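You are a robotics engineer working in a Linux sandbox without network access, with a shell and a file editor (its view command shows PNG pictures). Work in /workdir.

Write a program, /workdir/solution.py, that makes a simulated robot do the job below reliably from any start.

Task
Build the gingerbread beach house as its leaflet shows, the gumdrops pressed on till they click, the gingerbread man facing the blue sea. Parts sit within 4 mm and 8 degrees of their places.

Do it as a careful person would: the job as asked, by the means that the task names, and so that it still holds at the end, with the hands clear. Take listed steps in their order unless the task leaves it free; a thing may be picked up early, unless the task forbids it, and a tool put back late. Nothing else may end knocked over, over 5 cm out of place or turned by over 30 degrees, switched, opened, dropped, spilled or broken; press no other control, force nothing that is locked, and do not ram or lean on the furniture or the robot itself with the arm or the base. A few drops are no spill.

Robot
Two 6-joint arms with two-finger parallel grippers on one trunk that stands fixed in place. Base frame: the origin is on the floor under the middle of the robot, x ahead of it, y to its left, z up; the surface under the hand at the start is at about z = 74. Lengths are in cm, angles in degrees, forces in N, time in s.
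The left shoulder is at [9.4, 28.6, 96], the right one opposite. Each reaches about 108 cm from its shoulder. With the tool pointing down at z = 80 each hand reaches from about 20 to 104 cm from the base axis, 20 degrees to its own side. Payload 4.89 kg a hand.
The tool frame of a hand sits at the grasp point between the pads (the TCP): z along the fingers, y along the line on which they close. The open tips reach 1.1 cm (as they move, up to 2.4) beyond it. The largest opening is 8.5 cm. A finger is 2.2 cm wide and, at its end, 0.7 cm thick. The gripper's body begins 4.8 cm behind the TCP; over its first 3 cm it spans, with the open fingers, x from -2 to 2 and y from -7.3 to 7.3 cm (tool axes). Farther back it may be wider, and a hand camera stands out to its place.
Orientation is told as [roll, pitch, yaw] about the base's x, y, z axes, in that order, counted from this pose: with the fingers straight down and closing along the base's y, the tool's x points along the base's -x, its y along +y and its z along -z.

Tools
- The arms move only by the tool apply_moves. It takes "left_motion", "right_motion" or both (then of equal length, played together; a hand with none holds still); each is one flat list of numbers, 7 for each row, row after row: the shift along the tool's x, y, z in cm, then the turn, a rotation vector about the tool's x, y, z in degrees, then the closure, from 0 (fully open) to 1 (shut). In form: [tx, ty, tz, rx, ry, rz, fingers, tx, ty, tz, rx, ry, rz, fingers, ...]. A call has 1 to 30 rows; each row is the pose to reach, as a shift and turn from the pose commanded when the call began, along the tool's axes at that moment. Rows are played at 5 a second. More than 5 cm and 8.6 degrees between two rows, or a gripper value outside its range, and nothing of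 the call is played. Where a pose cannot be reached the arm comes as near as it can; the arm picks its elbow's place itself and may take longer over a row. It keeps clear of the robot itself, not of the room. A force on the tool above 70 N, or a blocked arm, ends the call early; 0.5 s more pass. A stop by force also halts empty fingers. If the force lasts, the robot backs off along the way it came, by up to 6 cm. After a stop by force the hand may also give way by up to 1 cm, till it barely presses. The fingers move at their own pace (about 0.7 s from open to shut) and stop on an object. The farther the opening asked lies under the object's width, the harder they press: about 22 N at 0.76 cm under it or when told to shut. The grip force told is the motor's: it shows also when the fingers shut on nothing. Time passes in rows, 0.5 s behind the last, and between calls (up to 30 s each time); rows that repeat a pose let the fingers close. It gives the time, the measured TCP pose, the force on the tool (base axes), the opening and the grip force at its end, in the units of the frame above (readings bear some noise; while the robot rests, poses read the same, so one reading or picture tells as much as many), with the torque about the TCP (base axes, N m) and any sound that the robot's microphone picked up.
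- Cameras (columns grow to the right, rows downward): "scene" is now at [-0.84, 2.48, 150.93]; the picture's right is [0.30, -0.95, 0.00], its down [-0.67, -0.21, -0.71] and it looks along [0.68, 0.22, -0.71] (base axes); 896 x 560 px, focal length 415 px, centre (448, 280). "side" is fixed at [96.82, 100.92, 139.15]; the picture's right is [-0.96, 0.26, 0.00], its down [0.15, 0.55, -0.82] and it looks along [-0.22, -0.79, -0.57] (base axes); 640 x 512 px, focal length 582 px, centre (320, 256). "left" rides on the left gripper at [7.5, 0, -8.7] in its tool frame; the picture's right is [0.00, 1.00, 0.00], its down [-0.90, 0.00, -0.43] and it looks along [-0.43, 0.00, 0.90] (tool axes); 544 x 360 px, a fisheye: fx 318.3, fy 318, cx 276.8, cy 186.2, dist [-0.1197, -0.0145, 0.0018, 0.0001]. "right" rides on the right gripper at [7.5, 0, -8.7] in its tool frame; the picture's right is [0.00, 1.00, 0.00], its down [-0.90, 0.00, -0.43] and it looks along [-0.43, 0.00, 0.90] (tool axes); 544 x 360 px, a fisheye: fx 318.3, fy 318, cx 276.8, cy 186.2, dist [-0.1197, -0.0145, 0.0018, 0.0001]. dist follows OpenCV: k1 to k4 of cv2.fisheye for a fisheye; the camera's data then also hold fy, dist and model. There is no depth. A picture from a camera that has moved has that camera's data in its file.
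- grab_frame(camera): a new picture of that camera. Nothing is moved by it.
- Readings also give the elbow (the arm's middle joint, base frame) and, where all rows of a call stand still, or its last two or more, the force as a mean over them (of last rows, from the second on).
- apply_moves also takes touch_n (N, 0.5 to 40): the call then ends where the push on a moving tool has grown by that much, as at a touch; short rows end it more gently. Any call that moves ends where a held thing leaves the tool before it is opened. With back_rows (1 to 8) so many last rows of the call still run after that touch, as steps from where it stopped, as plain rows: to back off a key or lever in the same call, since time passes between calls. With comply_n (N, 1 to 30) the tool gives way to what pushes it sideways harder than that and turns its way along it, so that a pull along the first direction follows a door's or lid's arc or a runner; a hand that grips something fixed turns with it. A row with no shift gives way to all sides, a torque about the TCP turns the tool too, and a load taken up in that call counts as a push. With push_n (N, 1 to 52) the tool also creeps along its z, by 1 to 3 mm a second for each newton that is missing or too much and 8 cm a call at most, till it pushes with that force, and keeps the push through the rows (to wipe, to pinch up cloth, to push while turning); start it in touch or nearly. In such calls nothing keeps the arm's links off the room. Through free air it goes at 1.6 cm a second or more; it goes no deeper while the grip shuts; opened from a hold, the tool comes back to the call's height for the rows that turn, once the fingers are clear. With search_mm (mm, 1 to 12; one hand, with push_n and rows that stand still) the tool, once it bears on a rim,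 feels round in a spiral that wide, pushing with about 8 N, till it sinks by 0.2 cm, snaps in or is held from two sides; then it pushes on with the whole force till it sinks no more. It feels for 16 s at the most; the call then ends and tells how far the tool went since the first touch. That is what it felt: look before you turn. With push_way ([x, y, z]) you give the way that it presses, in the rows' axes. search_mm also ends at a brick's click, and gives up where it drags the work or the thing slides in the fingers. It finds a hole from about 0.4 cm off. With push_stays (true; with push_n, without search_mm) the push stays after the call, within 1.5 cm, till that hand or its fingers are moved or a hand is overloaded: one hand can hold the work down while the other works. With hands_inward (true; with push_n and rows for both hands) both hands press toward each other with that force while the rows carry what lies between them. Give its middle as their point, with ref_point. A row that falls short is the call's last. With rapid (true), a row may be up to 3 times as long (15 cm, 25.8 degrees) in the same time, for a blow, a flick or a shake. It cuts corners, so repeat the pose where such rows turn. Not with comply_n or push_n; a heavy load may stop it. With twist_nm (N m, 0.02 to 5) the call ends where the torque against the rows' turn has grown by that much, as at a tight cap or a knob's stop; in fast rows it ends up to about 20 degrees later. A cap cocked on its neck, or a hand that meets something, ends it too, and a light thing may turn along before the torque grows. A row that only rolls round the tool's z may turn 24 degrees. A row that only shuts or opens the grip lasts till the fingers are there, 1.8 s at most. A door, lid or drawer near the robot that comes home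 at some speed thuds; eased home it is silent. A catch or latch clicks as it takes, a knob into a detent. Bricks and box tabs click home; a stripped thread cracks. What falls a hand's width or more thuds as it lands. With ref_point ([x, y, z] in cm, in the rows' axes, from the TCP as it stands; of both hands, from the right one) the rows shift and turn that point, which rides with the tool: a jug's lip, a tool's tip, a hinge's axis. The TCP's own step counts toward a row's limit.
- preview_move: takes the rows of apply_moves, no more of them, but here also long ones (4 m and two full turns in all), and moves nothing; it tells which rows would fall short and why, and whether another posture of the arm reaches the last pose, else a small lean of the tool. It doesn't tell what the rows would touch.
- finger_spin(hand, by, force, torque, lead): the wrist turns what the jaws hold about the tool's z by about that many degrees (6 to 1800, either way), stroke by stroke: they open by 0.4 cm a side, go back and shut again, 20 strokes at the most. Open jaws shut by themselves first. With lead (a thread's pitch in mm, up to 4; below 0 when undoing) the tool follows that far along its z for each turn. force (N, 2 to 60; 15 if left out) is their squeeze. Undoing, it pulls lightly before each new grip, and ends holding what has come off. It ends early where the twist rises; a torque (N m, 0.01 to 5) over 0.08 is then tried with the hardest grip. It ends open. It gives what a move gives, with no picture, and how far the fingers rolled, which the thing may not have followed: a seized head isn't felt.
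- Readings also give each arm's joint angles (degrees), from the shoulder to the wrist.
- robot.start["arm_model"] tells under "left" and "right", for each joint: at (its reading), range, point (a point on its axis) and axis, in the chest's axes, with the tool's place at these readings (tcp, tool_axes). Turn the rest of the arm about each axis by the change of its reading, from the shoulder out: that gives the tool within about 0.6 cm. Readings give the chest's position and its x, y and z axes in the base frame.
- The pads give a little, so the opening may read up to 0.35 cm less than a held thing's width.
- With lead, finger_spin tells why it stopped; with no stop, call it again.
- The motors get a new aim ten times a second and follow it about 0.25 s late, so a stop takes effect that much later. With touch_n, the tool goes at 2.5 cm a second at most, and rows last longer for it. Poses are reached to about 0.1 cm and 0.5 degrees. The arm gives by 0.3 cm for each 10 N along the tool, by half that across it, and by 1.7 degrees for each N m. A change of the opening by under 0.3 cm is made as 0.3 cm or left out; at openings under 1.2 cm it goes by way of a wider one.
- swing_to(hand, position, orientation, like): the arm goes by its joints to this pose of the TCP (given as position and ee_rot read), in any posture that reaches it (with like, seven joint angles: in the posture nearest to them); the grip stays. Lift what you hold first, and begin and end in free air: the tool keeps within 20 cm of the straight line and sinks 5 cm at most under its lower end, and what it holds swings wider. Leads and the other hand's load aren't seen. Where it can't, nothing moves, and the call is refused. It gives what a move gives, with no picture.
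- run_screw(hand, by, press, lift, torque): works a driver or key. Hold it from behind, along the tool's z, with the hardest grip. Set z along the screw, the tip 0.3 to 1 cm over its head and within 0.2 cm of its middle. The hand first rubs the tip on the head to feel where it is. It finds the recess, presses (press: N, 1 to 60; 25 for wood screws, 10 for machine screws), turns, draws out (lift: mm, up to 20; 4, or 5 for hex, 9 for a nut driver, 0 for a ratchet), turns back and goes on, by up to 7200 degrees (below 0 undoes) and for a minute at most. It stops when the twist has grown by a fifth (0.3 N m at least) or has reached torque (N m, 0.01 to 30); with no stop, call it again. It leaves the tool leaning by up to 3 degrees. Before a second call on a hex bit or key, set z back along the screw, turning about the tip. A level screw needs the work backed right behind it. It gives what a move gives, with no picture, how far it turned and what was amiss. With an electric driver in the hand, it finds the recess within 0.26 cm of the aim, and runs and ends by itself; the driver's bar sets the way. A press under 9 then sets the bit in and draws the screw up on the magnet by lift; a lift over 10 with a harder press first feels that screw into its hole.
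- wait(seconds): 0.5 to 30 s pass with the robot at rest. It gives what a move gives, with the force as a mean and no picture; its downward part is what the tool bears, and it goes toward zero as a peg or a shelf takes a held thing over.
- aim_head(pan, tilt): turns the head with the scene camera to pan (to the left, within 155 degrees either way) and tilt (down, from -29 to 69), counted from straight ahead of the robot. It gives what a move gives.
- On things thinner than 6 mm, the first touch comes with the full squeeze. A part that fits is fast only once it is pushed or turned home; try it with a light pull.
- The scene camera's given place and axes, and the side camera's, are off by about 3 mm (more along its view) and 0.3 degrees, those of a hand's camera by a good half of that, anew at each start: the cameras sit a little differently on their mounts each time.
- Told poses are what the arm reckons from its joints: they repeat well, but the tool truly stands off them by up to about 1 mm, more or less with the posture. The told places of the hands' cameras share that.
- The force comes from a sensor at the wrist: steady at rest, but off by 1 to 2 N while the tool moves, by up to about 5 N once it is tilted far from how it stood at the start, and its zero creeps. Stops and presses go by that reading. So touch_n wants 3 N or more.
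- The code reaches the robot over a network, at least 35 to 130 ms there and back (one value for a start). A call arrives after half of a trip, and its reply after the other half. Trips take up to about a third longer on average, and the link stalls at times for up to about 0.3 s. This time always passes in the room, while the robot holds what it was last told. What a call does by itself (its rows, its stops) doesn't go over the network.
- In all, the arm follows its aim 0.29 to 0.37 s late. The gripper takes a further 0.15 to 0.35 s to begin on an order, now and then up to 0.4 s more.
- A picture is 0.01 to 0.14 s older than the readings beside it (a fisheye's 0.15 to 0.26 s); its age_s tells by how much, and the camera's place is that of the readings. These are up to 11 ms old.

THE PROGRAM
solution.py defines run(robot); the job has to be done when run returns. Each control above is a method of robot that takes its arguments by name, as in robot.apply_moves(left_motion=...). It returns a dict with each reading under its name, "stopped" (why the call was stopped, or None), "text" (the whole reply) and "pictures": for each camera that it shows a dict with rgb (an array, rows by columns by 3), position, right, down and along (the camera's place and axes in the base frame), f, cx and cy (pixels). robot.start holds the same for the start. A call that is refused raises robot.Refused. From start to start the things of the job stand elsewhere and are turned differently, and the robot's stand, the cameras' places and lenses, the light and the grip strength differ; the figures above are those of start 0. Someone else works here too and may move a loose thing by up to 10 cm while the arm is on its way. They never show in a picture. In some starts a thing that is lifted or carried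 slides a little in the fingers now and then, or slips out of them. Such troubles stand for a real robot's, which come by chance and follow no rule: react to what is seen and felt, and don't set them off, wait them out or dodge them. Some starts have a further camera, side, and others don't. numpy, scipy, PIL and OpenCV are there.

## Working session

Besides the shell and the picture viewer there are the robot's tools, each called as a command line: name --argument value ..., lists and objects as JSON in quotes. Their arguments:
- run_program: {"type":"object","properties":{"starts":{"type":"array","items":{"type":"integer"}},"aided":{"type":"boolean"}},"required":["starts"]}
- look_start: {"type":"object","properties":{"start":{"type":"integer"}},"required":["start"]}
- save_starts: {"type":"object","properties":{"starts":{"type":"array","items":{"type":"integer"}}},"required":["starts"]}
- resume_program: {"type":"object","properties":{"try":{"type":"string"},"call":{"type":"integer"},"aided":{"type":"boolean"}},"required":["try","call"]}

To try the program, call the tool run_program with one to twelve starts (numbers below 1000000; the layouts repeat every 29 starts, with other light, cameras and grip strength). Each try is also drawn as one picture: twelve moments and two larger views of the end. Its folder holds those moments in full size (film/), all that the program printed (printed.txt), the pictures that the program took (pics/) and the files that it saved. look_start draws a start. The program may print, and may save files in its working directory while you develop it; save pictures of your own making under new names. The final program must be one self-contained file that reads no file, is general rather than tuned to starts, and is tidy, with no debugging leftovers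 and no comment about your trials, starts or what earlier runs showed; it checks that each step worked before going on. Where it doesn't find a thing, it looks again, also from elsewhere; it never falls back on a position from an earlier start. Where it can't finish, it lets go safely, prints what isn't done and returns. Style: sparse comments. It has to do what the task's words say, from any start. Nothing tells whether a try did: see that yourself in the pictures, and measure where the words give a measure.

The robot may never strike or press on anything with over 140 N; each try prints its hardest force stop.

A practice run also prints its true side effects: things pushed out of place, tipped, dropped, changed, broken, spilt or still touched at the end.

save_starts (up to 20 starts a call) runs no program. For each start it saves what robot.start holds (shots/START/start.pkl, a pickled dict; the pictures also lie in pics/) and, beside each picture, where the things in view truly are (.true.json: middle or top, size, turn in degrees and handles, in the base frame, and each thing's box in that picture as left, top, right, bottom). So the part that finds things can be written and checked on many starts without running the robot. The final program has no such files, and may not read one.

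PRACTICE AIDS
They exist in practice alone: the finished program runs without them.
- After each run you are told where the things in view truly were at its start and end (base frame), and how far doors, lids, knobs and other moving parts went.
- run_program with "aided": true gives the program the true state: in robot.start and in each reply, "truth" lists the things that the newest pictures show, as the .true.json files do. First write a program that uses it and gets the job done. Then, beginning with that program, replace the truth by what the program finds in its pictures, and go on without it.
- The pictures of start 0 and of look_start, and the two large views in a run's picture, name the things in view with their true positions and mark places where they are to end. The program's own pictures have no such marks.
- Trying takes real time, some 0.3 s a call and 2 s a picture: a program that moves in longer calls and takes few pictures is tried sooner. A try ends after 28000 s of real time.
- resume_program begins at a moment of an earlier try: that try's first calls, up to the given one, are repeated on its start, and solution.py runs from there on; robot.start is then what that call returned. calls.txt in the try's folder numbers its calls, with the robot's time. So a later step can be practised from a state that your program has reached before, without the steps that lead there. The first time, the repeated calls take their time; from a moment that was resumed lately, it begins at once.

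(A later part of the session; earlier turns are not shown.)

```bash
cd /workdir && sed -n 520,1050p solution.py
```

```text
    return np.clip((value - low) / (high - low), 0, 1)


def likeness(rgb, colour):
    """How much (0 to 1) white-balanced pixels look like one of the kit's colours."""
    logs = np.log(rgb + 4)
    warm, yellow = logs[..., 0] - logs[..., 1], logs[..., 1] - logs[..., 2]
    dim = np.log(SAND[0]) - logs.max(-1)
    # In strong light the red channel is the first to clip.
    warm = np.where((dim < 0.3) & (warm > -0.08), np.maximum(warm, np.minimum(yellow / 3, 0.12)), warm)
    red = lambda: ramp(warm - yellow / 2, 0.25, 0.5)
    brown = lambda: ramp(warm, 0.22, 0.32) * ramp(yellow, 0.33, 0.5) * (1 - red())
    white = lambda: ramp(yellow, 0.29, 0.2) * ramp(abs(warm), 0.22, 0.12) * ramp(dim, 1.2, 0.9)
    green = lambda: ramp(warm, -0.4, -0.6) * ramp(yellow, 0.25, 0.4)
    classes = {
        "red": red, "brown": brown, "white": white, "green": green,
        "blue": lambda: ramp(warm, -0.15, -0.35) * ramp(yellow, 0.22, 0.1),
        "yellow": lambda: ramp(yellow - 2 * warm, 0.35, 0.6) * ramp(warm, -0.05, 0.08) * ramp(yellow, 0.65, 0.85),
        "mat": lambda: ramp(warm, -0.08, -0.18) * ramp(yellow, 0.1, 0.2) * (1 - green()),
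        "sand": lambda: ramp(abs(warm - 0.14), 0.13, 0.07) * ramp(abs(yellow - 0.42), 0.22, 0.14) * ramp(dim, 0.8, 0.5),
        "dark": lambda: ramp(warm, 0.0, 0.12) * ramp(yellow - dim / 4, 0.3, 0.15) * ramp(dim, 0.35, 0.6) * (1 - red()),
        "shade": lambda: ramp(dim, 0.0, 1.6),
        "candy": lambda: (ramp(warm, -0.18, -0.08) * ramp(yellow - np.maximum(warm, 0) / 4, 0.29, 0.2)
                          * ramp(dim, 1.6, 1.3)),
        "mint": lambda: np.maximum(green(), ramp(dim, 0.45, 0.3) * ramp(warm, 0.1, 0.04) * ramp(yellow, -0.05, 0.03)),
        "iced": lambda: np.maximum(brown(), ramp(warm, -0.1, 0.0) * ramp(yellow - 1.4 * warm, 0.2, 0.12) * (1 - red())),
        "stripe": lambda: ramp(warm, 0.24, 0.34) * ramp(dim, 0.4, 0.65) * ramp(warm - yellow / 2, 0.7, 0.5),
        "bark": lambda: ramp(warm, 0.13, 0.21) * ramp(yellow + np.maximum(warm - 0.2, 0), 0.36, 0.48) * (1 - red()),
    }
    return classes[colour]().astype(np.float32)


class View:
    """A picture with its camera; usable marks the pixels that show the room, before is an older view from there."""

    def __init__(self, shot, balance=1.0):
        self.shot = shot
        self.rgb, self.maps = (shot["rgb"] * balance).astype(np.float32), {}
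        self.told = frame(shot["position"])
        self.told[:3, :3] = Rotation.from_matrix(np.c_[shot["right"], shot["down"], shot["along"]]).as_matrix()
        self.pose, self.before = self.told, None
        rows, columns = np.indices(self.rgb.shape[:2])
        self.usable = np.ones(rows.shape, np.uint8)
        if "dist" in shot:
            self.usable[np.hypot(columns - shot["cx"], rows - shot["cy"]) > 0.87 * shot["f"]] = 0

    @property
    def eye(self):
        return self.pose[:3, 3]

    def project(self, points):
        shot = self.shot
        local = (points - self.eye) @ self.pose[:3, :3]
        radius = np.maximum(np.hypot(local[..., 0], local[..., 1]), 1e-9)
        angle = np.minimum(np.arctan2(radius, local[..., 2]), 1.4)
        if "dist" in shot:
            reach = angle * np.polyval([*shot["dist"][::-1], 1.0], angle ** 2)
        else:
            reach = np.tan(angle)
        focal = [shot["f"], shot.get("fy", shot["f"])]
        return (local[..., :2] * (reach / radius)[..., None] * focal + [shot["cx"], shot["cy"]]).astype(np.float32)

    def map(self, colour):
        if colour not in self.maps:
            if len(self.maps) > 1:
                self.maps.clear()
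            gaps = cv2.getStructuringElement(cv2.MORPH_ELLIPSE, (15, 15) if colour == "stripe" else (1, 1))
            self.maps[colour] = cv2.morphologyEx(likeness(self.rgb, colour), cv2.MORPH_CLOSE, gaps)
        return self.maps[colour]

    def changed(self, points):
        """How surely (0 to 1) the points look other than they did before."""
        if self.before is None:
            return 1.0
        then, now = (np.log(pick(cv2.blur(view.rgb, (3, 3)), view.project(points)) + 4) for view in (self.before, self))
        return np.maximum(ramp(np.linalg.norm(now - then, axis=2), 0.15, 0.35),
                          1 - pick(self.before.usable, self.before.project(points)))

    def hide(self, points):
        """Marks what lies behind a convex body as unusable."""
        hull = cv2.convexHull(np.round(self.project(points)).astype(np.int32))
        cv2.fillConvexPoly(self.usable, hull, 0)
        cv2.polylines(self.usable, [hull], True, 0, 5)

    def unblocked(self, target, others):
        """A copy in which the places are unusable where the points others stand before the points target."""
        nearest = cKDTree(self.project(target)).query(self.project(others), distance_upper_bound=25)[1]
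        behind = np.append(np.linalg.norm(target - self.eye, axis=1), 0)[nearest]
        return self.without(others[np.linalg.norm(others - self.eye, axis=1) < behind - 0.8], 0.25)

    def without(self, points, radius):
        """A copy in which balls round the points are unusable."""
        view = copy.copy(self)
        view.usable, sizes = self.usable.copy(), radius * self.shot["f"] / np.linalg.norm(points - self.eye, axis=1)
        for pixel, size in zip(np.round(self.project(points)).astype(int).tolist(), sizes):
            cv2.circle(view.usable, pixel, round(size), 0, -1)
        return view

    def hide_fingers(self, pose, opening):
        for low, high in gripper_boxes(opening)[:5]:
            corners = np.array(list(itertools.product(*(np.linspace(a, b, 3) for a, b in zip(low, high)))))
            corners[:, 1] = np.maximum(corners[:, 1], 0)
            for side in (1, -1):
                self.hide(apply(pose, corners * [1, side, 1]))


def pick(image, pixels):
    """Samples an image at an array of pixel places; zero outside."""
    pixels = pixels if pixels.ndim == 3 else pixels[:, None]
    return cv2.remap(image, pixels[..., 0], pixels[..., 1], cv2.INTER_LINEAR)


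def rebalance(views, factors):
    for view in views:
        view.rgb, view.maps = (view.rgb * factors).astype(np.float32), {}
    return factors


def balance_on_mat(views):
    """White-balances the views on the green mat; gives the factors."""
    samples = np.concatenate([view.rgb[view.map("mat") * view.usable > 0.5] for view in views])
    if not len(samples):
        raise Trouble("the mat with the kit is not in sight")
    return rebalance(views, MAT_GREEN / np.median(samples, axis=0))


def balance_on_sand(views, board):
    """Trims the white balance on the board's sand, only a little since it may be overexposed."""
    sand = apply(board, np.insert(np.mgrid[-3:3:0.5, -3:3:0.5].reshape(2, -1).T, 2, 0, 1))
    seen = np.median([pick(view.rgb, view.project(sand)) for view in views], axis=(0, 1, 2))
    return rebalance(views, np.clip(SAND / (seen + 1e-3), 0.9, 1.09))


def edge_offsets(view, shapes, pose, reach, floor=0.0):
    """Finds the shapes' outlines, above the height floor, within reach (cm) of where they should be.

    Gives the outline points, their outward directions across the line of sight, how far out
    the edge was found, that figure's weight (zero where no edge was found), and whether the
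    point tells nothing because both its sides have the shape's colour.
    """
    eye = apply(inverse(pose), view.eye)
    pixel = np.linalg.norm(eye) / view.shot["f"]
    gap = 4
    count = int(reach / pixel * 2) + gap + 2
    steps = np.arange(-count, count + 1) * pixel / 2
    found = [(np.zeros((0, 3)), np.zeros((0, 3)), np.zeros(0), np.zeros(0), np.zeros(0, bool))]
    for shape in shapes:
        points, along, out = shape.contour(eye, max(0.18, 2.5 * pixel))
        across = unit(np.cross(along, points - eye))
        across *= np.sign((across * out).sum(1))[:, None]
        points, along, across = apply(pose, points), along @ pose[:3, :3].T, across @ pose[:3, :3].T
        if not len(points):
            continue
        lines = points[:, None] + across[:, None] * steps[:, None]
        pixels = [view.project(lines + side * 0.8 * pixel * along[:, None]) for side in (0, -1, 1)]
        rgb = sum(pick(view.rgb, p) for p in pixels) / 3
        usable = ndimage.minimum_filter1d(pick(view.usable, pixels[0]), 2 * gap + 1, axis=1)
        change = np.linalg.norm(ndimage.gaussian_filter1d(rgb, 1.5, axis=1, order=1), axis=2)
        inside = ndimage.uniform_filter1d(likeness(rgb, shape.colour), 3, axis=1)
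        blind = np.minimum(inside[:, count - gap], inside[:, count + gap]) > (2 if shape.colour == "shade" else 0.5)
        if shape.colour in STRICTER:
            merged = inside[:, count:].min(1) > 0.5
            inside[merged] = ndimage.uniform_filter1d(likeness(rgb[merged], STRICTER[shape.colour]), 3, axis=1)
        drop = np.maximum(np.roll(inside, gap, 1) - np.roll(inside, -gap, 1), 0) * usable
        peak = (change >= np.roll(change, 1, 1)) & (change >= np.roll(change, -1, 1)) & (abs(steps) <= reach)
        score = peak * drop * np.minimum(change / 4, 1) * np.exp(-(steps / reach) ** 2)
        best, row = np.clip(score.argmax(1), 1, len(steps) - 2), np.arange(len(points))
        left, top, right = (change[row, best + i] for i in (-1, 0, 1))
        offset = steps[best] + pixel / 4 * (left - right) / np.minimum(left - 2 * top + right, -1e-6)
        weight = ramp(drop[row, best] * np.minimum(top / 4, 1), 0.12, 0.5) * (score[row, best] > 0)
        seen = (usable[:, count] > 0) & (points[:, 2] > floor)
        found.append([column[seen] for column in (points, across, offset, weight / (0.7 * pixel), blind)])
    return tuple(np.concatenate(column) for column in zip(*found))


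def motion_rows(points, across, about):
    """How the offsets change with a twist in the axes of the pose about."""
    local, across = apply(inverse(about), points), across @ about[:3, :3]
    return np.c_[across, np.cross(local, across)]


def robust_solve(rows, offsets, weights, spread, sofar, tolerance):
    """Least squares that sets outliers aside; sofar + the answer stays within about spread."""
    step = np.zeros(len(spread))
    for widen in (4, 2, 1, 1, 1):
        trust = weights / (1 + ((offsets - rows @ step) / (tolerance * widen)) ** 2)
        system = np.r_[rows * trust[:, None], np.diag(1 / spread)]
        step = np.linalg.lstsq(system, np.r_[offsets * trust, -sofar / spread], rcond=None)[0]
    return step


def freedom(shift, turn):
    return np.r_[np.broadcast_to(shift, 3), np.radians(np.broadcast_to(turn, 3))] + 1e-6


def refine(shapes, pose, views, spread, reach=0.8, axes=None, floor=0.0, squash=0.0, telling=0.3):
    """Fits a pose to the outlines in the views; gives it and the share of the outline found.

    spread tells how far it may go along and about the axes (those of the base if not given);
    squash is by what share a grip may have narrowed the thing along their y; at least the
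    share telling of the outline counts, even where it lies against its own colour.
    """
    if not views:
        return pose, 0.0
    axes = frame(pose[:3, 3]) if axes is None else axes
    total = np.zeros(8)
    for near in (reach, reach, reach / 2, reach / 2, 0.25, 0.16, 0.16):
        near = max(near, 0.16)
        narrowed = axes @ np.diag([1, 1 - squash + total[6], 1, 1]) @ inverse(axes) @ pose
        found = [edge_offsets(view, shapes, narrowed, near, floor) for view in views]
        points, across, offsets, weights, blind = (np.concatenate(column) for column in zip(*found))
        stretch = apply(inverse(axes), points)[:, 1] * (across @ axes[:3, 1])
        # The last unknown is how much fatter than its model the thing looks.
        rows = np.c_[motion_rows(points, across, axes), stretch, np.ones(len(points))]
        step = robust_solve(rows, offsets, weights / 3, np.r_[spread, squash + 1e-6, 0.02],
                            np.r_[total[:7], 0], near / 3)
        pose = axes @ twist(step) @ inverse(axes) @ pose
        total += step
    agree = (weights > 0) / (1 + ((offsets - rows @ step) / 0.1) ** 2)
    return pose, agree.sum() / max(np.maximum(agree, ~blind).sum(), telling * len(agree), 12)


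def calibrate(board, views):
    """Fits the board's pose and the camera's true seat on the hand to the board's holes."""
    fix, total = np.eye(4), np.zeros(12)
    spread = np.r_[freedom(3, (0.15, 0.15, 10)), freedom(0.25, 0.25)]
    for near in (0.7, 0.7, 0.4, 0.25, 0.16, 0.16):
        found = []
        for view in views:
            view.pose = view.told @ fix
            points, across, offsets, weights, _ = edge_offsets(view, BOARD.openings, board, near)
            rows = np.c_[motion_rows(points, across, board), -motion_rows(points, across, view.pose)]
            found.append((np.c_[rows, np.ones(len(rows))], offsets, weights))
        rows, offsets, weights = (np.concatenate(column) for column in zip(*found))
        step = robust_solve(rows, offsets, weights / 3, np.r_[spread, 0.05], np.r_[total, 0], near / 2)
        board, fix = board @ twist(step[:6]), fix @ twist(step[6:12])
        total += step[:12]
    for view in views:
        view.pose = view.told @ fix
    return board, fix, np.mean((weights > 0) & (abs(offsets - rows @ step) < 0.09))


class Slices:
    """Level cuts through the room round a place: how much of each colour the views agree on."""

    def __init__(self, views, centre, length, width, cell=0.25):
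        self.views, self.centre, self.cell = views, centre, cell
        x, y = np.meshgrid(np.arange(-length / 2, length / 2, cell), np.arange(-width / 2, width / 2, cell))
        self.points = apply(centre, np.dstack([x, y, np.zeros_like(x)]))
        self.free = np.ones(x.shape, np.uint8)
        self.cuts = {}

    def cut(self, colour, height):
        key = colour, round(height, 1)
        if key not in self.cuts:
            points = self.points * [1, 1, 0] + key[1] * UP
            total, weights = np.zeros((2, *self.free.shape), np.float32)
            for view in self.views:
                pixels = view.project(points)
                weight = pick(view.usable, pixels) * (30 / np.linalg.norm(points - view.eye, axis=2)) ** 4
                total += weight * pick(view.map(colour), pixels) * view.changed(points)
                weights += weight
            self.cuts[key] = total / (weights + 0.02 * weights.max() + 1e-9)
        return self.cuts[key]

    def exclude(self, points, margin=0.6):
        corner = apply(inverse(self.centre), self.points[0, 0])
        cells = np.round((apply(inverse(self.centre), points) - corner)[:, :2] / self.cell).astype(np.int32)
        hull = cv2.convexHull(cells)
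        cv2.fillConvexPoly(self.free, hull, 0)
        cv2.polylines(self.free, [hull], True, 0, int(2 * margin / self.cell) + 1)

    def stencils(self, kind, rest, heights):
        """For each cut and colour: where the part at rest should show, and a rim where it should not."""
        half = int((np.linalg.norm(apply(rest, kind.cloud)[:, :2], axis=1).max() + 1.5) / self.cell)
        clouds = [(solid.colour, apply(rest, solid.surface(0.6 * self.cell))) for solid in kind.solids]
        for height in heights:
            masks = {}
            for colour, cloud in clouds:
                cells = np.round(cloud[abs(cloud[:, 2] - height) < 0.15, :2] / self.cell).astype(int) + half
                if len(cells):
                    masks.setdefault(colour, np.zeros((2 * half + 1,) * 2, bool))[cells[:, 1], cells[:, 0]] = True
            for colour, mask in masks.items():
                mask = ndimage.binary_fill_holes(mask)
                distance = ndimage.distance_transform_edt(~mask) * self.cell
                rim = (distance > 0.2) & (distance < 1.0)
                yield colour, height, (mask / mask.sum() - rim / rim.sum()).astype(np.float32)

    def find(self, kind, rest, count=1):
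        """The best matches (score, pose) of a part that rests so, tried at all turns."""
        standing = rest[2, 2] > 0.99
        heights = rest[2, 3] + np.array(kind.cuts) if standing else [apply(rest, kind.middle)[2]]
        stencils = list(self.stencils(kind, rest, heights))
        half = len(stencils[0][2]) // 2
        best, turns = np.zeros((2, *self.free.shape))
        for yaw in np.arange(0, 360 / (kind.symmetry or 72) if standing else 360, 20 * self.cell):
            turn = cv2.getRotationMatrix2D((half, half), -yaw, 1)
            score = self.free * np.mean([
                cv2.filter2D(self.cut(colour, height) ** 2, -1, cv2.warpAffine(stencil, turn, stencil.shape),
                             borderType=cv2.BORDER_CONSTANT) for colour, height, stencil in stencils], axis=0)
            turns[score > best] = yaw
            best = np.maximum(best, score)
        return [(best[cell], frame(self.points[cell] * [1, 1, 0], heading(self.centre) + turns[cell]) @ rest)
                for cell in self.peaks(best, 0.08, count)]

    def matches(self, kind, rests, count):
        """The best (score, pose, floor) for count parts of a kind, and some more; rests pairs poses with floors."""
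        matches = [(*match, floor) for rest, floor in rests for match in self.find(kind, rest, count + 3)]
        return sorted(matches, key=lambda match: -match[0])[:count + 3 + len(rests) // 2]

    def fill(self, kind, heights, blocked, count):
        """The best matches (score, pose) of a part that may be turned in any way; blocked tells where it cannot be."""
        rng = np.random.default_rng(0)
        grid = self.points * [1, 1, 0] + heights[:, None, None, None] * UP
        seen = np.array([self.cut(kind.tint, height) for height in heights]) ** 2
        seen[blocked(grid)] = -0.3
        odds = (np.maximum(seen, 0) ** 2 * self.free).ravel().astype(float) + 1e-12
        probes, signs = kind.probes(rng)

        def rate(places, turns, volume):
            if len(places) > 2000:
                return np.r_[rate(places[:2000], turns[:2000], volume), rate(places[2000:], turns[2000:], volume)]
            points = (places - grid[0, 0, 0]).astype(np.float32)[..., None] + turns.astype(np.float32) @ probes
            cells = (points / self.cell + 0.5).astype(int).swapaxes(0, 1)[::-1]
            return volume.take(np.ravel_multi_index(cells, volume.shape, mode="clip")) @ signs

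        places = grid.reshape(-1, 3)[rng.choice(len(odds), 30000, p=odds / odds.sum())]
        turns = Rotation.random(len(places), rng).as_matrix()
        for keep, stride in ((1500, 0.7), (500, 0.4), (200, 0.2), (120, 0.1)):
            volume = ndimage.gaussian_filter(seen, 0.6 * stride / self.cell)
            scores = rate(places, turns, volume)
            best = np.argsort(-scores)[:keep]
            places, turns, scores = places[best], turns[best], scores[best]
            for _ in range(60):
                steps = rng.normal(0, stride, (keep, 6)) * (rng.random((keep, 6)) < 0.5)
                moved = places + steps[:, :3], Rotation.from_rotvec(steps[:, 3:] / 3).as_matrix() @ turns
                tried = rate(*moved, volume)
                better = tried > scores
                places[better], turns[better], scores[better] = moved[0][better], moved[1][better], tried[better]
        matches, trees = [], []
        for index in np.argsort(-scores):
            pose = frame(places[index])
            pose[:3, :3] = turns[index]
            pose = pose @ frame(-kind.middle)
            cloud = apply(pose, kind.cloud)
            if len(matches) < count and all(tree.query(cloud)[0].max() > 0.4 + kind.size / 12 for tree in trees):
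                matches.append((scores[index], pose))
                trees.append(cKDTree(cloud))
        return matches + [(score, kind.reversed(pose)) for score, pose in matches[:4] if not kind.wing]

    def blobs(self, kind, ground, count):
        """The middles of the largest bodies of a kind's colour."""
        heights = ground + np.arange(-0.5, 9, 0.8)
        mass = np.array([ndimage.gaussian_filter(ramp(self.cut(kind.tint, height), 0.35, 0.8),
                                                 (0.5 + kind.size / 7) / self.cell) for height in heights])
        total = mass.sum(0) * self.free
        return [self.points[cell] * [1, 1, 0] + UP * np.average(heights, weights=mass[:, cell[0], cell[1]] ** 2)
                for cell in self.peaks(total, 0.02, count)]

    def peaks(self, score, least, count):
        cells = np.argwhere((score == ndimage.maximum_filter(score, int(3 / self.cell))) & (score > least))
        return sorted(map(tuple, cells), key=lambda cell: -score[cell])[:count]

    def mat(self, ground):
        """The corners of the green mat."""
        labels, count = ndimage.label(ndimage.binary_opening(self.cut("mat", ground) > 0.5, iterations=2))
        if not count:
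            raise Trouble("the mat with the kit is not in sight")
        sizes = np.bincount(labels.ravel())[1:]
        largest = sizes.argmax() + 1
        close = ndimage.distance_transform_edt(labels != largest) * self.cell < 6
        kept = [label for label in np.unique(labels[close]) if label and sizes[label - 1] * self.cell ** 2 > 10]
        return cv2.boxPoints(cv2.minAreaRect(self.points[np.isin(labels, kept), :2].astype(np.float32)))


def nearest_views(views, point, count):
    seeing = [view for view in views if pick(view.usable, view.project(point[None])).all()]
    return sorted(seeing, key=lambda view: np.linalg.norm(view.eye - point))[:count]


def outside_by(polygon, points):
    """How far points lie outside a convex polygon."""
    along = unit(np.roll(polygon, -1, 0) - polygon)
    normals = along[:, ::-1] * [1, -1]
    normals *= np.sign((normals * (polygon - polygon.mean(0))).sum(1))[:, None]
    return (points[..., :2] @ normals.T - (normals * polygon).sum(1)).max(-1)


def agreement(kind, pose, view, floor):
    """The share of a part's outline that a view confirms; 1 if next to none of it is in sight."""
    if len(edge_offsets(view, kind.shapes, pose, 0.16, floor)[0]) < 15:
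        return 1.0
    return refine(kind.shapes, pose, [view], freedom(0, 0), 0.16, floor=floor)[1]


def settle(kind, pose, views, floor):
    """Fits a roughly known part, which in no holder may lean or lie. Gives (pose, share) pairs, likeliest first."""
    centre = frame(apply(pose, kind.middle))
    if floor is None:
        pose = refine(kind.shapes, pose, views, freedom(0.5, 8), 0.5, centre, telling=0.7)[0]
        return [refine(kind.shapes, pose, views, freedom(0.5, 8), 0.3, centre, telling=0.7)]
    level = refine(kind.shapes, pose, views, freedom((1, 1, 0.5), (0.1, 0.1, 5)), 0.5, centre, floor,
                   telling=0.45 if floor else 0.7)
    small = kind.size < 2
    if floor or level[1] < 0.1 or (level[1] > 0.72 and not small):
        return [level]
    centre = frame(apply(level[0], kind.middle))
    guesses = [centre @ frame(yaw=yaw) @ frame(pitch=lean) @ frame(yaw=-yaw) @ inverse(centre) @ level[0]
               for lean in ((35, 90, 180) if small else (14,)) for yaw in range(0, 360, 45)]
    for reach in (0.6, 0.3):
        free = max((refine(kind.shapes, guess, views, freedom(1, 15), reach, centre, telling=0.7) for guess in guesses),
                   key=lambda fit: fit[1])
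        guesses = [free[0]]
    return [free, level] if free[1] > level[1] + 0.06 else [level, free]


def face_forward(pose, views):
    """The man's pose, turned so that his iced side is toward its -y."""
    x, z = np.meshgrid(np.arange(-0.5, 0.51, 0.1), np.arange(1.5, 5.11, 0.1))
    icing = []
    for side in (-1, 1):
        points = apply(pose, np.c_[x.ravel(), np.full(x.size, 0.3 * side), z.ravel()])
        shares = []
        for view in views:
            pixels = view.project(points)
            if unit(view.eye - points[0]) @ pose[:3, 1] * side > 0.3 and pick(view.usable, pixels).all():
                shares.append(np.mean(pick(view.map("brown"), pixels) < 0.6))
        icing.append(np.median(shares) if shares else 0.06)
    return pose if icing[0] >= icing[1] else pose @ frame(yaw=180)


# ---------------------------------------------------------------- choosing grasps

TILTS = (0, 8, -8, 14, -14, 20, -20, 26, -26, 32, -32, 38, -38, 44, -44, 50, -50, 56, -56)
SPARE, BACK = 1.2, 3.5
COMFORT = np.array([0.2, 0.7, 0.9, 0.9, 1.2, 1.2, 1.5, 1.5, 1.8])
PAD = np.array(list(itertools.product(np.linspace(-1.1, 1.1, 12), np.linspace(0, 3.7, 38))))


def backed(pose, by):
    return shifted(pose, -by * pose[:3, 2])


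def height_along(pose, width, cloud):
    """How far the points near the fingertips reach up along the fingers."""
    tips = apply(pose, (0, 0, tip_depth(width)))
    return ((tips - cloud) @ pose[:3, 2])[np.linalg.norm(cloud - tips, axis=1) < 4].max(initial=0)


def grasp_pose(band, width, yaw, tilt):
    """The tool pose, over a part's origin, whose pads cover the band of heights evenly."""
    sin, cos = np.sin(np.radians(tilt)), np.cos(np.radians(tilt))
    tip = band[0] + 1.1 * abs(sin)
    ahead, heights = PAD[:, 0] * cos - PAD[:, 1] * sin, tip + PAD[:, 0] * sin + PAD[:, 1] * cos
    return frame(yaw=yaw) @ tool((-ahead[heights < band[1]].mean(), 0, tip), 0, tilt) @ frame((0, 0, -tip_depth(width)))


class Grasp:
    """A tool pose in a part's frame, the part's width there, the fingers' opening for it and its drawback."""

    def __init__(self, pose, width, spare=SPARE, drawback=0.0, rough=False):
        self.pose, self.width, self.opening, self.rough = pose, width, width + spare, rough
        self.drawback = drawback + 3 * (SPARE - spare)


def grasps(kind, pose, snug=False):
    """All grasps from which a part can be stood upright; snug ones are off centre, shallow or barely open."""
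    if pose[2, 2] > 0.6 or kind.wing:
        widths = kind.widths
        if None in widths:
            widths = dict.fromkeys(np.arange(0, 360, 7.5 if snug else 15), widths[None])
        low, high = kind.band
        shifts = [(0, 0), (-0.5, 0), (0.5, 0)] + [(0, 1.0)] * (high - low > 2)
        variants = list(itertools.product(shifts, (SPARE, 0.65))) if snug else [((0, 0), SPARE)]
        return [Grasp(frame(yaw=yaw) @ frame((ahead, 0, 0)) @ grasp_pose((low + up, high), width, 0, tilt),
                      width, spare, 3 * abs(ahead) + 5 * up)
                for yaw, width in widths.items() for tilt in TILTS + (4, -4, 11, -11, 17, -17) * snug
                for (ahead, up), spare in variants if not (ahead or up) or abs(tilt) < 35]
    if not kind.flank or pose[2, 2] < -0.6:
        return []
    width, underside = kind.widths[None], frame(yaw=underside_of(kind, pose))
    tip, tilts = (kind.girth - 0.1, 0, kind.flank), (61, 65) if kind.top < 3 else (40, 46, 52, 58)
    return [Grasp(underside @ tool(tip, 0, tilt) @ frame((1.1, 0, -tip_depth(width)), turn), width, spare)
            for tilt in tilts for turn in (0, 180) for spare in (SPARE, 0.65)]


def underside_of(kind, pose):
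    """The direction, about a lying part's z axis, in which its underside faces."""
    angle = np.degrees(np.arctan2(-pose[2, 1], -pose[2, 0]))
    return 90 * np.sign(angle) if kind.symmetry else angle


def lying_grasps(kind, pose):
    """Grasps of a part that has fallen over; a round one that is upside down is taken so as to lay it on its side."""
    if pose[2, 2] < -0.6 and kind.flank:
        width = kind.widths[None]
        over = frame((0, 0, 0.7), roll=180)
        return [Grasp(over @ tool((0, 0, 0), yaw, tilt) @ frame((0, 0, -tip_depth(width))), width)
                for yaw in range(0, 360, 15) for tilt in (42, -42, 48, -48)]
    if abs(pose[2, 2]) > 0.6:
        return []
    lying, band = frame(yaw=underside_of(kind, pose), pitch=-90), (max(0.1 - kind.girth, -0.5), 0.3)
    return [Grasp(lying @ frame((z, x, 0)) @ grasp_pose(band, width, yaw + turn, tilt), width, spare, rank / 2)
            for rank, (x, z, yaw, width) in enumerate(kind.spans) for turn in (0, 180)
            for tilt in (TILTS[:7] if kind.flank else [0]) for spare in (SPARE, 0.65)]


def rough_grasps(kind, pose):
    """Grasps from above across whatever a part offers as it rests; they hold well enough to carry it into the open."""
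    cloud = apply(pose, np.concatenate([solid.surface(0.2) for solid in kind.solids]))
    lowest, options = cloud[:, 2].min() + 0.12, {}
    for yaw in range(0, 180, 10):
        axes = frame(cloud.mean(0) * [1, 1, 0], yaw)
        local = apply(inverse(axes), cloud)
        for x, depth in itertools.product(np.arange(local[:, 0].min(), local[:, 0].max() + 0.3, 0.5), (1.1, 2.0, 3.2)):
            lane = local[abs(local[:, 0] - x) < 1.5]
            tip = max(lane[:, 2].max() - depth, lowest)
            padded = lane[(abs(lane[:, 0] - x) < 0.8) & (lane[:, 2] > tip + 0.25)]
            if not len(padded):
                continue
            near, far = padded[:, 1].min(), padded[:, 1].max()
            first, second = (padded[abs(padded[:, 1] - y) < 0.06] for y in (near, far))
            askew = cKDTree(first[:, ::2]).query(second[:, ::2])[0].min() / max(far - near, 0.1)
            wedge = np.ptp(lane[lane[:, 2] > tip - 0.1, 1]) - (far - near)
            if 0.45 < far - near < FULL_OPENING - 0.7 and askew < 0.8 and wedge < 0.3:
                at, band = axes @ frame((x, (near + far) / 2, 0)), (tip, min(padded[:, 2].max(), tip + 1.5))
                bite = min(first[:, 2].max(), second[:, 2].max()) - tip
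                options[yaw, x, tip] = at, band, far - near, bite, abs(x) + 8 * askew + 6 * wedge
    return [Grasp(inverse(pose) @ at @ grasp_pose(band, width, turn, tilt), width, spare,
                  drawback + 10 * max(0.5 - bite + abs(tilt) / 100, 0), True)
            for at, band, width, bite, drawback in options.values() for turn in (0, 180)
```

```bash
cd /workdir && sed -n 1050,1520p solution.py
```

```text
            for at, band, width, bite, drawback in options.values() for turn in (0, 180)
            for tilt in (0, 14, -14, 26, -26) for spare in (SPARE, 0.65) if width + spare < FULL_OPENING]


def corner_grasps():
    """Grasps of the deck's handle from any side; they hold well enough to drag it."""
    corners = DECK.solids[1].rings[0]
    return [Grasp(grasp_pose(DECK.band, width, yaw, tilt), width)
            for yaw in range(0, 360, 10) for width in [np.ptp(apply(frame(yaw=-yaw), corners)[:, 1])] for tilt in TILTS]


def turns(kind):
    count = kind.symmetry or 24
    return [frame(yaw=360 * i / count) for i in range(count)]


class Site:
    """Rates tool poses near some spots: reach, lean, and room on the way down.

    things and clutter are points to keep clear of; floor gives the ground's height under and
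    round points; snags are tool poses, each with a radius, at which a grasp has failed before.
    """

    def __init__(self, things, clutter, floor, snags, spots, rise):
        cloud = np.concatenate([things, clutter])
        self.cloud = cloud[cKDTree(spots).query(cloud)[0] < 24]
        self.things, self.floor, self.snags, self.rise, self.costs = things[::4], floor, snags, rise, {}
        self.ground = floor(things, 0).max()

    def cost(self, pose, opening):
        key = (np.round(pose, 2) + 0.0).tobytes(), opening
        if key not in self.costs:
            self.costs[key] = self.rate(pose, opening)
        return self.costs[key]

    def rate(self, pose, opening):
        top = shifted(pose, self.rise * UP)
        snags = sum(np.linalg.norm(snag[:3, 3] - pose[:3, 3]) < radius and abs(snag[:3, 1] @ pose[:3, 1]) > 0.95
                    for snag, radius in self.snags)
        if not all(map(reachable, (pose, top, backed(pose, BACK)))) or pose[2, 2] > -0.4 or snags > 1:
            return np.inf
        tips = fingertips(pose, opening)
        if (tips[:, 2] < self.floor(tips, 0.1) - 0.05).any():
            return np.inf
        rooms = np.full(len(COMFORT), 2.0)
        rooms[-1] = min(height_over(pose, opening, self.ground)[1] - 0.5,
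                        wrist_room(pose, self.things, self.ground + 4))
        hover = backed(top, BACK)
        for passed in (pose, backed(pose, 2.5), backed(pose, 5),
                       top, backed(top, BACK / 2), hover, shifted(hover, 3 * UP)):
            rooms = np.minimum(rooms, clearances(passed, opening, self.cloud))
            if rooms.min() <= 0.1:
                return np.inf
        stretch, _, roll = posture(top)
        tightness = (np.maximum(1 - rooms / COMFORT, 0) ** 2).max()
        low_camera = max(-pose[2, 0] - 0.45, 0)
        doubts = snags + int((tips[:, 2] < self.floor(tips, 0.5) - 0.05).any())
        return ((leaning(pose) / 30) ** 2 + 4 * low_camera + 8 * tightness + 6 * doubts
                + max(stretch - 78, 0) / 3 + abs(roll) / 200)


def best_grasp(options, own, pose, places, here, there):
    """The cheapest (cost, grasp, place) that works both where the part is and where it goes."""
    rated = [(here.cost(pose @ grasp.pose, grasp.opening) + grasp.drawback, grasp) for grasp in options]
    best = (np.inf, None, None)
    for cost, grasp in sorted(rated, key=lambda entry: entry[0]):
        if cost >= best[0]:
            break
        if clearances(grasp.pose, grasp.opening, own).min() > 0.08:
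            for place in places:
                total = cost + there.cost(place @ grasp.pose, grasp.opening)
                if total < best[0]:
                    best = (total, grasp, place)
    return best


# ---------------------------------------------------------------- the workshop: finding and moving things


class Part:
    """A part where it was last seen; below floor it is hidden, and it comes free when lifted by sunk."""

    def __init__(self, kind, pose, share, floor):
        self.kind, self.pose, self.share, self.floor = kind, pose, share, floor
        self.sunk = max(floor - self.cloud()[:, 2].min(), 0)
        self.home, self.step, self.place, self.lost = None, None, None, False

    def cloud(self):
        return apply(self.pose, self.kind.cloud)

    def middle(self):
        return apply(self.pose, self.kind.middle)


class Workshop:
    """Knows where things are and moves the hand among them."""

    def __init__(self, robot):
        self.robot = robot
        self.hand, self.helper = Hand(robot, "left"), Hand(robot, "right")
        self.mount = inverse(self.hand.pose) @ View(robot.start["pictures"]["left"]).told
        self.fix, self.balance = np.eye(4), 1.0
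        self.ground = TABLE + MAT
        self.board = self.first_board = self.mat = self.table = None
        self.held = self.passed = self.in_hand = self.grasp = None
        self.snags, self.misfits, self.first_scan, self.rescan, self.stale = [], Counter(), [], [], False
        self.parts, self.fixed, self.clutter = [], [np.zeros((1, 3))], np.zeros((0, 3))

    def things(self, but=None):
        helper = [hand_cloud(self.helper.pose, self.helper.width)] if self.passed else []
        return np.concatenate(self.fixed + helper + [self.others(but)])

    def others(self, but):
        clouds = [part.cloud() for part in self.parts if part is not but and not part.lost]
        return np.concatenate([np.zeros((1, 3))] + clouds)

    def unblocked(self, views, part):
        target, others = part.cloud(), self.others(part)
        return [view.unblocked(target, others) for view in views]

    def floor(self, points, margin):
        return self.ground - MAT * (outside_by(self.mat, points) > margin)

    def site(self, but, spots, rise):
        return Site(self.things(but), self.clutter, self.floor, self.snags, np.array(spots), rise)

    # ---- moving

    def room_check(self):
        """A test of whether the hand and its load have room at a pose."""
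        things, opening = self.things(self.held), max(self.hand.opening, self.hand.width)
        cloud = np.concatenate([things, self.clutter])
        tree = cKDTree(cloud)
        load = apply(self.in_hand, self.held.kind.cloud[::3]) if self.held else np.zeros((0, 3))

        def clear(pose):
            carried = apply(pose, load)
            return (min(height_over(pose, opening, self.ground)) > 1.0 and clearances(pose, opening, cloud).min() > 1.0
                    and wrist_room(pose, things[::4], self.ground + 4) > 0 and (carried[:, 2] > self.ground + 1.5).all()
                    and np.isinf(tree.query(carried, distance_upper_bound=1.5)[0]).all())

        return clear

    def room_along(self, poses):
        """The room that the hand and its load have along the poses, where it is tight."""
        things, load = self.things(self.held), apply(self.in_hand, self.held.kind.cloud)
        gaps = cKDTree(things).query([apply(pose, load) for pose in poses])[0]
        return min(0.3, gaps.min(), *(clearances(pose, self.hand.width, things).min() for pose in poses))

    def go(self, poses, **options):
        """Follows the poses; any stop is a setback."""
        done = self.hand.follow(poses, **options)
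        self.check_hold()
        if not done:
            raise Setback("the hand was stopped on its way")

    def check_hold(self):
        if self.held and not self.hand.holds():
            part, self.held = self.held, None
            part.pose, part.lost = self.hand.pose @ self.in_hand, True
            raise Setback(f"the {part.kind.name} left the fingers")

    def travel(self, goal):
        """Goes up, across and down, no higher than the things on the way call for."""
        start, clear = self.hand.pose, self.room_check()
        for lift in np.arange(0, 27, 1.5):
            level = min(start[2, 3], goal[2, 3]) + lift
            first, last = (within_reach(shifted(pose, max(level - pose[2, 3], 0) * UP)) for pose in (start, goal))
            if all(clear(within_reach(pose)) for pose in between(first, last, 1.5)):
                break
        rise = between(start, first, 3) if difference(start, first)[0] > 0.01 else []
        self.go(rise + [within_reach(pose) for pose in between(first, last, 4)] + between(last, goal, 2.5) + [goal])

    # ---- looking

    def snap(self):
        view = View(self.robot.grab_frame(camera="left")["pictures"]["left"], self.balance)
        view.pose = view.told @ self.fix
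        view.hide_fingers(view.told @ inverse(self.mount), self.hand.width)
        return view

    def look_from(self, pose):
        clear = self.room_check()
        for _ in range(20):
            pose = within_reach(pose)
            if clear(pose):
                break
            pose = shifted(pose, UP)
        self.travel(pose)
        return self.snap()

    def look_at(self, point, yaw, distance, tilt=0):
        """Takes a picture with the camera aimed at the point."""
        for more in range(0, 22, 3):
            pose = tool((0, 0, 0), yaw, tilt + more * np.sign(np.cos(np.radians(yaw))))
            pose = shifted(pose, point - apply(pose @ self.mount, (0, 0, distance)))
            if reachable(pose, 0.5):
                break
        return self.look_from(pose)

    def beside(self, pose):
        """A pose some way to the side, for a second view of what lies under this one."""
        clear = self.room_check()
        sides = [shifted(pose @ frame((0, y, 0)), 2 * UP) for y in (-8, 8)]
        return min(sides, key=lambda side: (not reachable(side), not clear(side), difference(side, self.hand.pose)[0]))

    def spot_board(self, slices):
        slices.free[outside_by(self.mat, slices.points) > 0] = 0
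        matches = slices.find(BOARD, frame((0, 0, self.ground + BOARD.stand)))
        if not matches:
            raise Trouble("the board is not in sight")
        return matches[0][1]

    def glance(self):
        """Finds the mat and the board roughly, with the head's camera."""
        view = View(self.robot.grab_frame(camera="scene")["pictures"]["scene"])
        balance_on_mat([view])
        slices = Slices([view], frame((75, 20, 0)), 100, 120, 0.5)
        self.mat = slices.mat(self.ground)
        return self.spot_board(slices)

    def find_board(self):
        """Finds the board and calibrates the hand's camera on it; gives the views taken."""
        self.helper.move(tool(RIGHT_ASIDE, 0))
        self.travel(tool(ASIDE, 0))
        board = self.glance()
        for _ in range(3):
            aimed = board
            views = [self.look_at(apply(aimed, (3.6, -0.8, 0)), yaw, distance, tilt) for yaw, distance, tilt in (
                (100, 24, 0), (55, 23, -10), (5, 23, 0), (-45, 22, -15), (-45, 27, 15), (-100, 23, 0), (-150, 24, -10))]
            self.balance *= balance_on_mat(views)
            board = self.spot_board(Slices(views, aimed, 64, 64))
            self.balance *= balance_on_sand(views, board)
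            board = refine(BOARD.openings, board, views, freedom(1.5, (0, 0, 5)), 1.2)[0]
            board, fix, share = calibrate(board, views)
            if share > 0.8 and difference(aimed, board)[0] < 5:
                self.board, self.fix, self.ground = board, fix, board[2, 3] - BOARD.stand
                self.fixed = [apply(board, BOARD.cloud)]
                return views
        raise Trouble("the board was not found")

    def mat_frame(self):
        """The mat's middle, with x along its length, and its length and width."""
        sides = np.roll(self.mat, -1, 0) - self.mat
        lengths = np.linalg.norm(sides, axis=1)
        long = sides[lengths.argmax()]
        centre = frame((*self.mat.mean(0), self.ground), np.degrees(np.arctan2(long[1], long[0])))
        return centre @ frame(yaw=180 * (centre[0, 1] < 0)), lengths.max(), lengths.min()

    def over_mat(self, views, margin, cell=0.25):
        centre, length, width = self.mat_frame()
        return Slices(views, centre, length + 2 * margin, width + 2 * margin, cell)

    def scan_mat(self):
        """Looks the whole mat over from three directions."""
        centre, length, width = self.mat_frame()
        spots = [(0.4, 0.25, 0), (0.35, -0.3, 0), (0.1, -0.1, 0), (-0.25, -0.25, 0)]
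        spots += [(x, y, 90) for y, order in ((0.25, 1), (-0.25, -1)) for x in np.linspace(0.4, -0.4, 5)[::order]]
        spots += [(0.42, -0.25, 180), (0.3, 0.25, 180), (0.05, -0.3, 180),
                  (-0.3, -0.35, 180), (-0.35, -0.05, 180), (-0.3, 0.2, 180)]
        return [self.look_at(apply(centre, (x * length, y * width, 0)), (heading(centre) + turn + 180) % 360 - 180, 29)
                for x, y, turn in spots]

    def credible(self, part):
        """Whether a fitted part rests on something and is not inside a known thing."""
        cloud = part.cloud()
        gaps = cKDTree(self.others(None) if part.floor else self.things()).query(cloud)[0]
        least, most = ((cloud[:, 2] - self.floor(cloud, margin)).min() for margin in (0.5, -0.5))
        rests = part.floor or (most > -0.6 and min(least, gaps.min()) < 0.45)
        if self.table is not None and self.table.query(part.middle()[:2])[0] > 1.5 + part.kind.size / 5:
            return False
        downward = np.argsort(-cloud[:, 2])
        skyline = downward[np.unique(np.round(cloud[downward, :2] / 0.6), axis=0, return_index=True)[1]]
        overlap = np.mean(gaps[skyline[cloud[skyline, 2] > np.median(cloud[:, 2])]] < 0.35)
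        return rests and overlap < (0.4 if part.share > 0.7 else 0.15)

    def is_new(self, part):
        """Whether a fitted part is more than a pattern that the first scan showed there already."""
        then, now = (refine(part.kind.shapes, part.pose, nearest_views(views, part.middle(), 7), freedom(0.1, 1), 0.25,
                            frame(part.middle()), part.floor, telling=0.7)[1]
                     for views in (self.first_scan, self.rescan))
        return not self.rescan or then < max(0.25, 0.7 * now)

    def sightings(self, kind, views, matches, count, least=0.5):
        """The likeliest parts of a kind, not known yet, among matches (score, pose, floor; None for any attitude)."""
        rated = []
        for score, pose, floor in matches:
            near = self.unblocked(nearest_views(views, apply(pose, kind.middle), 7), Part(kind, pose, 0, 0.0))
            fits = [Part(kind, *fit, floor or 0.0) for fit in settle(kind, pose, near, floor)] if len(near) >= 2 else []
            rated += [(score * part.share ** 4, part) for part in fits if self.credible(part)][:1]
        found = []
        for _, part in sorted(rated, key=lambda entry: -entry[0]):
            known = [other for other in self.parts + found if other.kind is kind and not other.lost]
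            apart = all(np.linalg.norm(other.middle() - part.middle()) > 1.2 + kind.girth for other in known)
            if len(found) < count and part.share > least and apart and self.is_new(part):
                found.append(part)
        for part in found:
            if kind is MAN:
                part.pose = face_forward(part.pose, nearest_views(views, part.middle(), 14))
            elif kind is RIDGE:
                part.pose = part.pose @ frame(roll=np.degrees(np.arctan2(-part.pose[2, 1], part.pose[2, 2])))
            part.home = part.pose if part.floor else None
        return found

    def as_packed(self, kind):
        floor = 0.0 if kind.holder is None else self.ground + min(HOLDER + 0.15, kind.top + 0.4)
        return frame((0, 0, self.ground + kind.stand)), floor

    def survey(self, views):
        """Finds the parts of the kit and what stands round the mat."""
        scan = self.scan_mat()
        slices = self.over_mat(views + scan, 7)
        self.mat = slices.mat(self.ground)
        slices.free[outside_by(self.mat, slices.points) > 6] = 0
        slices.exclude(self.fixed[0])
        for kind in (DECK, ROOF, PALM, GABLE, WALL, SURFBOARD, TRUNK, MAN, STILT, RIDGE, RED_DROP, GREEN_DROP):
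            count = sum(step.kind is kind for step in STEPS)
            for part in self.sightings(kind, slices.views, slices.matches(kind, [self.as_packed(kind)], count), count):
                self.parts.append(part)
                slices.exclude(part.cloud())
                if part.home is not None:
                    self.fixed.append(apply(part.home, kind.holder))
        self.first_scan, self.first_board = [view.without(self.others(None), 0.4) for view in scan], self.board
        self.map_clutter(self.over_mat(slices.views, 20, 1.0))

    def map_clutter(self, slices):
        """Whatever is not bare table beside and behind the mat counts as tall."""
        for part in self.parts:
            slices.exclude(part.cloud(), 2.0)
        behind = apply(inverse(slices.centre), slices.points)[..., 1] > 3 - self.mat_frame()[2] / 2
        taken = (slices.cut("sand", self.ground - MAT) < 0.45) & (outside_by(self.mat, slices.points) > 1)
        self.table = cKDTree(slices.points[ndimage.binary_opening(~taken), :2])
        depth = ndimage.distance_transform_edt(ndimage.binary_opening(taken & behind & (slices.free > 0), iterations=2))
        self.clutter = np.concatenate([
            slices.points[(depth >= ring) & (depth < ring + 1.2)] * [1, 1, 0] + (self.ground + height) * UP
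            for height in range(0, 33, 2) for ring in [max(1, (height - 6) / 2.5)]])

    def look_alikes(self, kind, scan):
        """Points of the known things that show in a kind's colour."""
        clouds = [apply(self.board, SEA.surface(0.4))] + self.fixed[1:]
        clouds += [part.cloud() for part in self.parts if not part.lost]
        return np.concatenate([np.zeros((1, 3))] + [cloud for cloud in clouds if 0.6 < sum(
            pick(view.map(kind.tint), view.project(cloud)).mean() for view in nearest_views(scan, cloud.mean(0), 4))])

    def resting(self, kind):
        """A kind's rests on each level that it may have come down on, and the one in its holder."""
        levels = [self.ground - MAT, self.ground, self.board[2, 3], self.board[2, 3] + FLOOR]
        rests = [shifted(rest, level * UP) for rest in kind.rests() for level in levels]
        return [(rest, None if kind.size > 2 else 0.0) for rest in rests] + [self.as_packed(kind)]

    def level_of(self, step):
        """The height under which a step's part is hidden in its place."""
        return self.board[2, 3] + FLOOR * (step.base is DECK) - 0.01

    def open_steps(self):
        return [step for step in STEPS if not any(part.step is step for part in self.parts)]

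    def hunches(self, kind):
        """Matches for a lost part that has come down in its holder, or in or on its place."""
        matches = [(0.3, part.home, self.as_packed(kind)[1])
                   for part in self.parts if part.kind is kind and part.home is not None]
        for step in [step for step in self.open_steps() if step.kind is kind][:1]:
            place = self.board @ step.place
            matches += [(0.3, place, self.level_of(step)), (0.3, shifted(place, step.rim * UP), 0.0)]
        return matches

    def examine(self, kind, spot, views, masked):
        """The part, if any, that the views show resting round a spot; masked are the views without known things."""
        side, tree = 1.6 * kind.size + 7, cKDTree(self.things())
        slices = Slices(masked, frame(spot), side, side, 0.2 if kind.size < 9 else 0.3)
        slices.free[np.linalg.norm((slices.points - spot)[..., :2], axis=2) > 2 + kind.size / 3] = 0
        matches = slices.matches(kind, self.resting(kind), 1)
        matches += [match for match in self.hunches(kind) if np.linalg.norm(apply(match[1], kind.middle) - spot) < 3]
        if kind.size > 2:
            heights = np.arange(round(self.ground - 1.6, 1), spot[2] + 0.7 * kind.size + 2, slices.cell)
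            blocked = lambda points: ((points[..., 2] < self.floor(points, 0) - 0.2)
                                      | (tree.query(points, distance_upper_bound=0.3)[0] < 1))
            matches += [(*match, None) for match in slices.fill(kind, heights, blocked, 10)]
        return self.sightings(kind, views, matches, 1, 0.36)

    def likely_spots(self, kind, scan, alike):
        """Where the scan shows a kind's colour that neither the look-alikes nor the first scan explain."""
        masked = [view.without(alike, 0.45) for view in scan]
        for view, before in zip(masked, self.first_scan):
            view.before = before if self.rescan else None
        slices = self.over_mat(masked, 14, 0.3)
        slices.free[self.table.query(slices.points[..., :2])[0] > 1.5] = 0
        matches = slices.matches(kind, self.resting(kind), 3) + self.hunches(kind)
        rated = [(part.share, part.middle()) for part in self.sightings(kind, scan, matches, 2, 0.3)]
        for spot in slices.blobs(kind, self.ground, 5):
            if max(rated, key=lambda entry: entry[0], default=[0])[0] < 0.65:
                found = self.examine(kind, spot, scan, nearest_views(masked, spot, 9))
                rated += [(part.share, part.middle()) for part in found] or [(0, spot)]
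        return [spot for _, spot in sorted(rated, key=lambda entry: -entry[0])]

    def search(self, kind, scan, part=None):
        """Looks for a missing part all over the table, closely at likely spots; a find replaces the lost part."""
        alike, found, tried = self.look_alikes(kind, scan), [], []
        self.rescan = scan if part else []
        for spot in self.likely_spots(kind, scan, alike):
            if all(fit.share < 0.55 for fit in found) and all(np.linalg.norm(spot - other) > 2.5 for other in tried):
                tried.append(spot)
                views = [self.look_at(spot, yaw, 23, tilt)
                         for yaw, tilt in ((-150, 10), (-100, 20), (-50, 0), (0, 20), (50, 10), (100, 20))]
                views += nearest_views(scan, spot, 3)
                found += self.examine(kind, spot, views, [view.without(alike, 0.35) for view in views])
        for best in sorted(found, key=lambda fit: fit.share)[-1:]:
            if part:
                self.parts.remove(part)
                best.home = part.home
                if np.linalg.norm(best.middle() - part.middle()) < 0.3:
                    best.share = min(best.share, part.share) / 2
            self.parts.append(best)

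    def spares(self, kind):
        if self.passed:
            return [self.passed]
        return [part for part in self.parts if part.kind is kind and not part.step and not part.lost]

    def follow_board(self, scan):
        """Notes where the board, with all that stands on it, has been pushed to since the first scan."""
        for least in (0.25, 0):
            known, centre = self.others(None), frame(apply(self.board, BOARD.middle))
            pairs = sorted(zip(self.first_scan, scan), key=lambda pair: np.linalg.norm(pair[0].eye - centre[:3, 3]))[:10]
            old, new = ([pair[i].without(known, 0.5) for pair in pairs] for i in (0, 1))
            for before, view in zip(old, new):
                view.usable = before.usable
            then, now = (refine(BOARD.solids, board, views, freedom((2, 2, 0), (0, 0, 5)), 2.0, centre)[0]
                         for board, views in ((self.first_board, old), (self.board, new)))
            move = now @ inverse(then) @ self.first_board @ inverse(self.board)
            cloud = apply(move, self.fixed[0])
            if np.linalg.norm(cloud - self.fixed[0], axis=1).max() < least:
                return
            self.board, self.fixed[0] = move @ self.board, cloud
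            for part in (part for part in self.parts if part.step):
                part.pose, part.place = move @ part.pose, move @ part.place

    def take_stock(self, wanted=None):
        """Looks the table over again; searches for parts that have moved, and for one wanted but never seen."""
        self.hand.opening, self.stale = FULL_OPENING, False
        scan = [self.look_from(view.told @ inverse(self.mount)) for view in self.first_scan]
        self.follow_board(scan)
        loose = [part for part in self.parts if part.lost or not (part.step or part is self.passed)]
        for part in sorted(loose, key=lambda part: not part.lost):
            if not part.lost:
                views = self.unblocked(nearest_views(scan, part.middle(), 7), part)
                share = refine(part.kind.shapes, part.pose, views, freedom(0.2, 2), 0.4,
                               frame(part.middle()), part.floor)[1]
                part.lost = share < 0.55 * part.share
            if part.lost:
                self.search(part.kind, scan, part)
        if sum(part.kind is wanted for part in self.parts) < sum(step.kind is wanted for step in STEPS):
            self.search(wanted, scan)


# ---------------------------------------------------------------- building

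PECKS = [(0, 0), (0.13, 0), (-0.13, 0), (0.07, 0.12), (-0.07, -0.12), (-0.07, 0.12), (0.07, -0.12),
         (0.26, 0), (-0.26, 0), (0.2, 0.13), (-0.2, -0.13), (-0.2, 0.13), (0.2, -0.13),
         (0, 0.24), (0, -0.24), (0.4, 0), (-0.4, 0)]


class Builder(Workshop):
    """Carries the leaflet's steps out."""

    def base_of(self, step):
        return next((part for part in self.parts if part.kind is step.base and part.step), None)

    def frame_of(self, step):
        """The board's frame as the part that carries this step tells it."""
        base = self.base_of(step)
```

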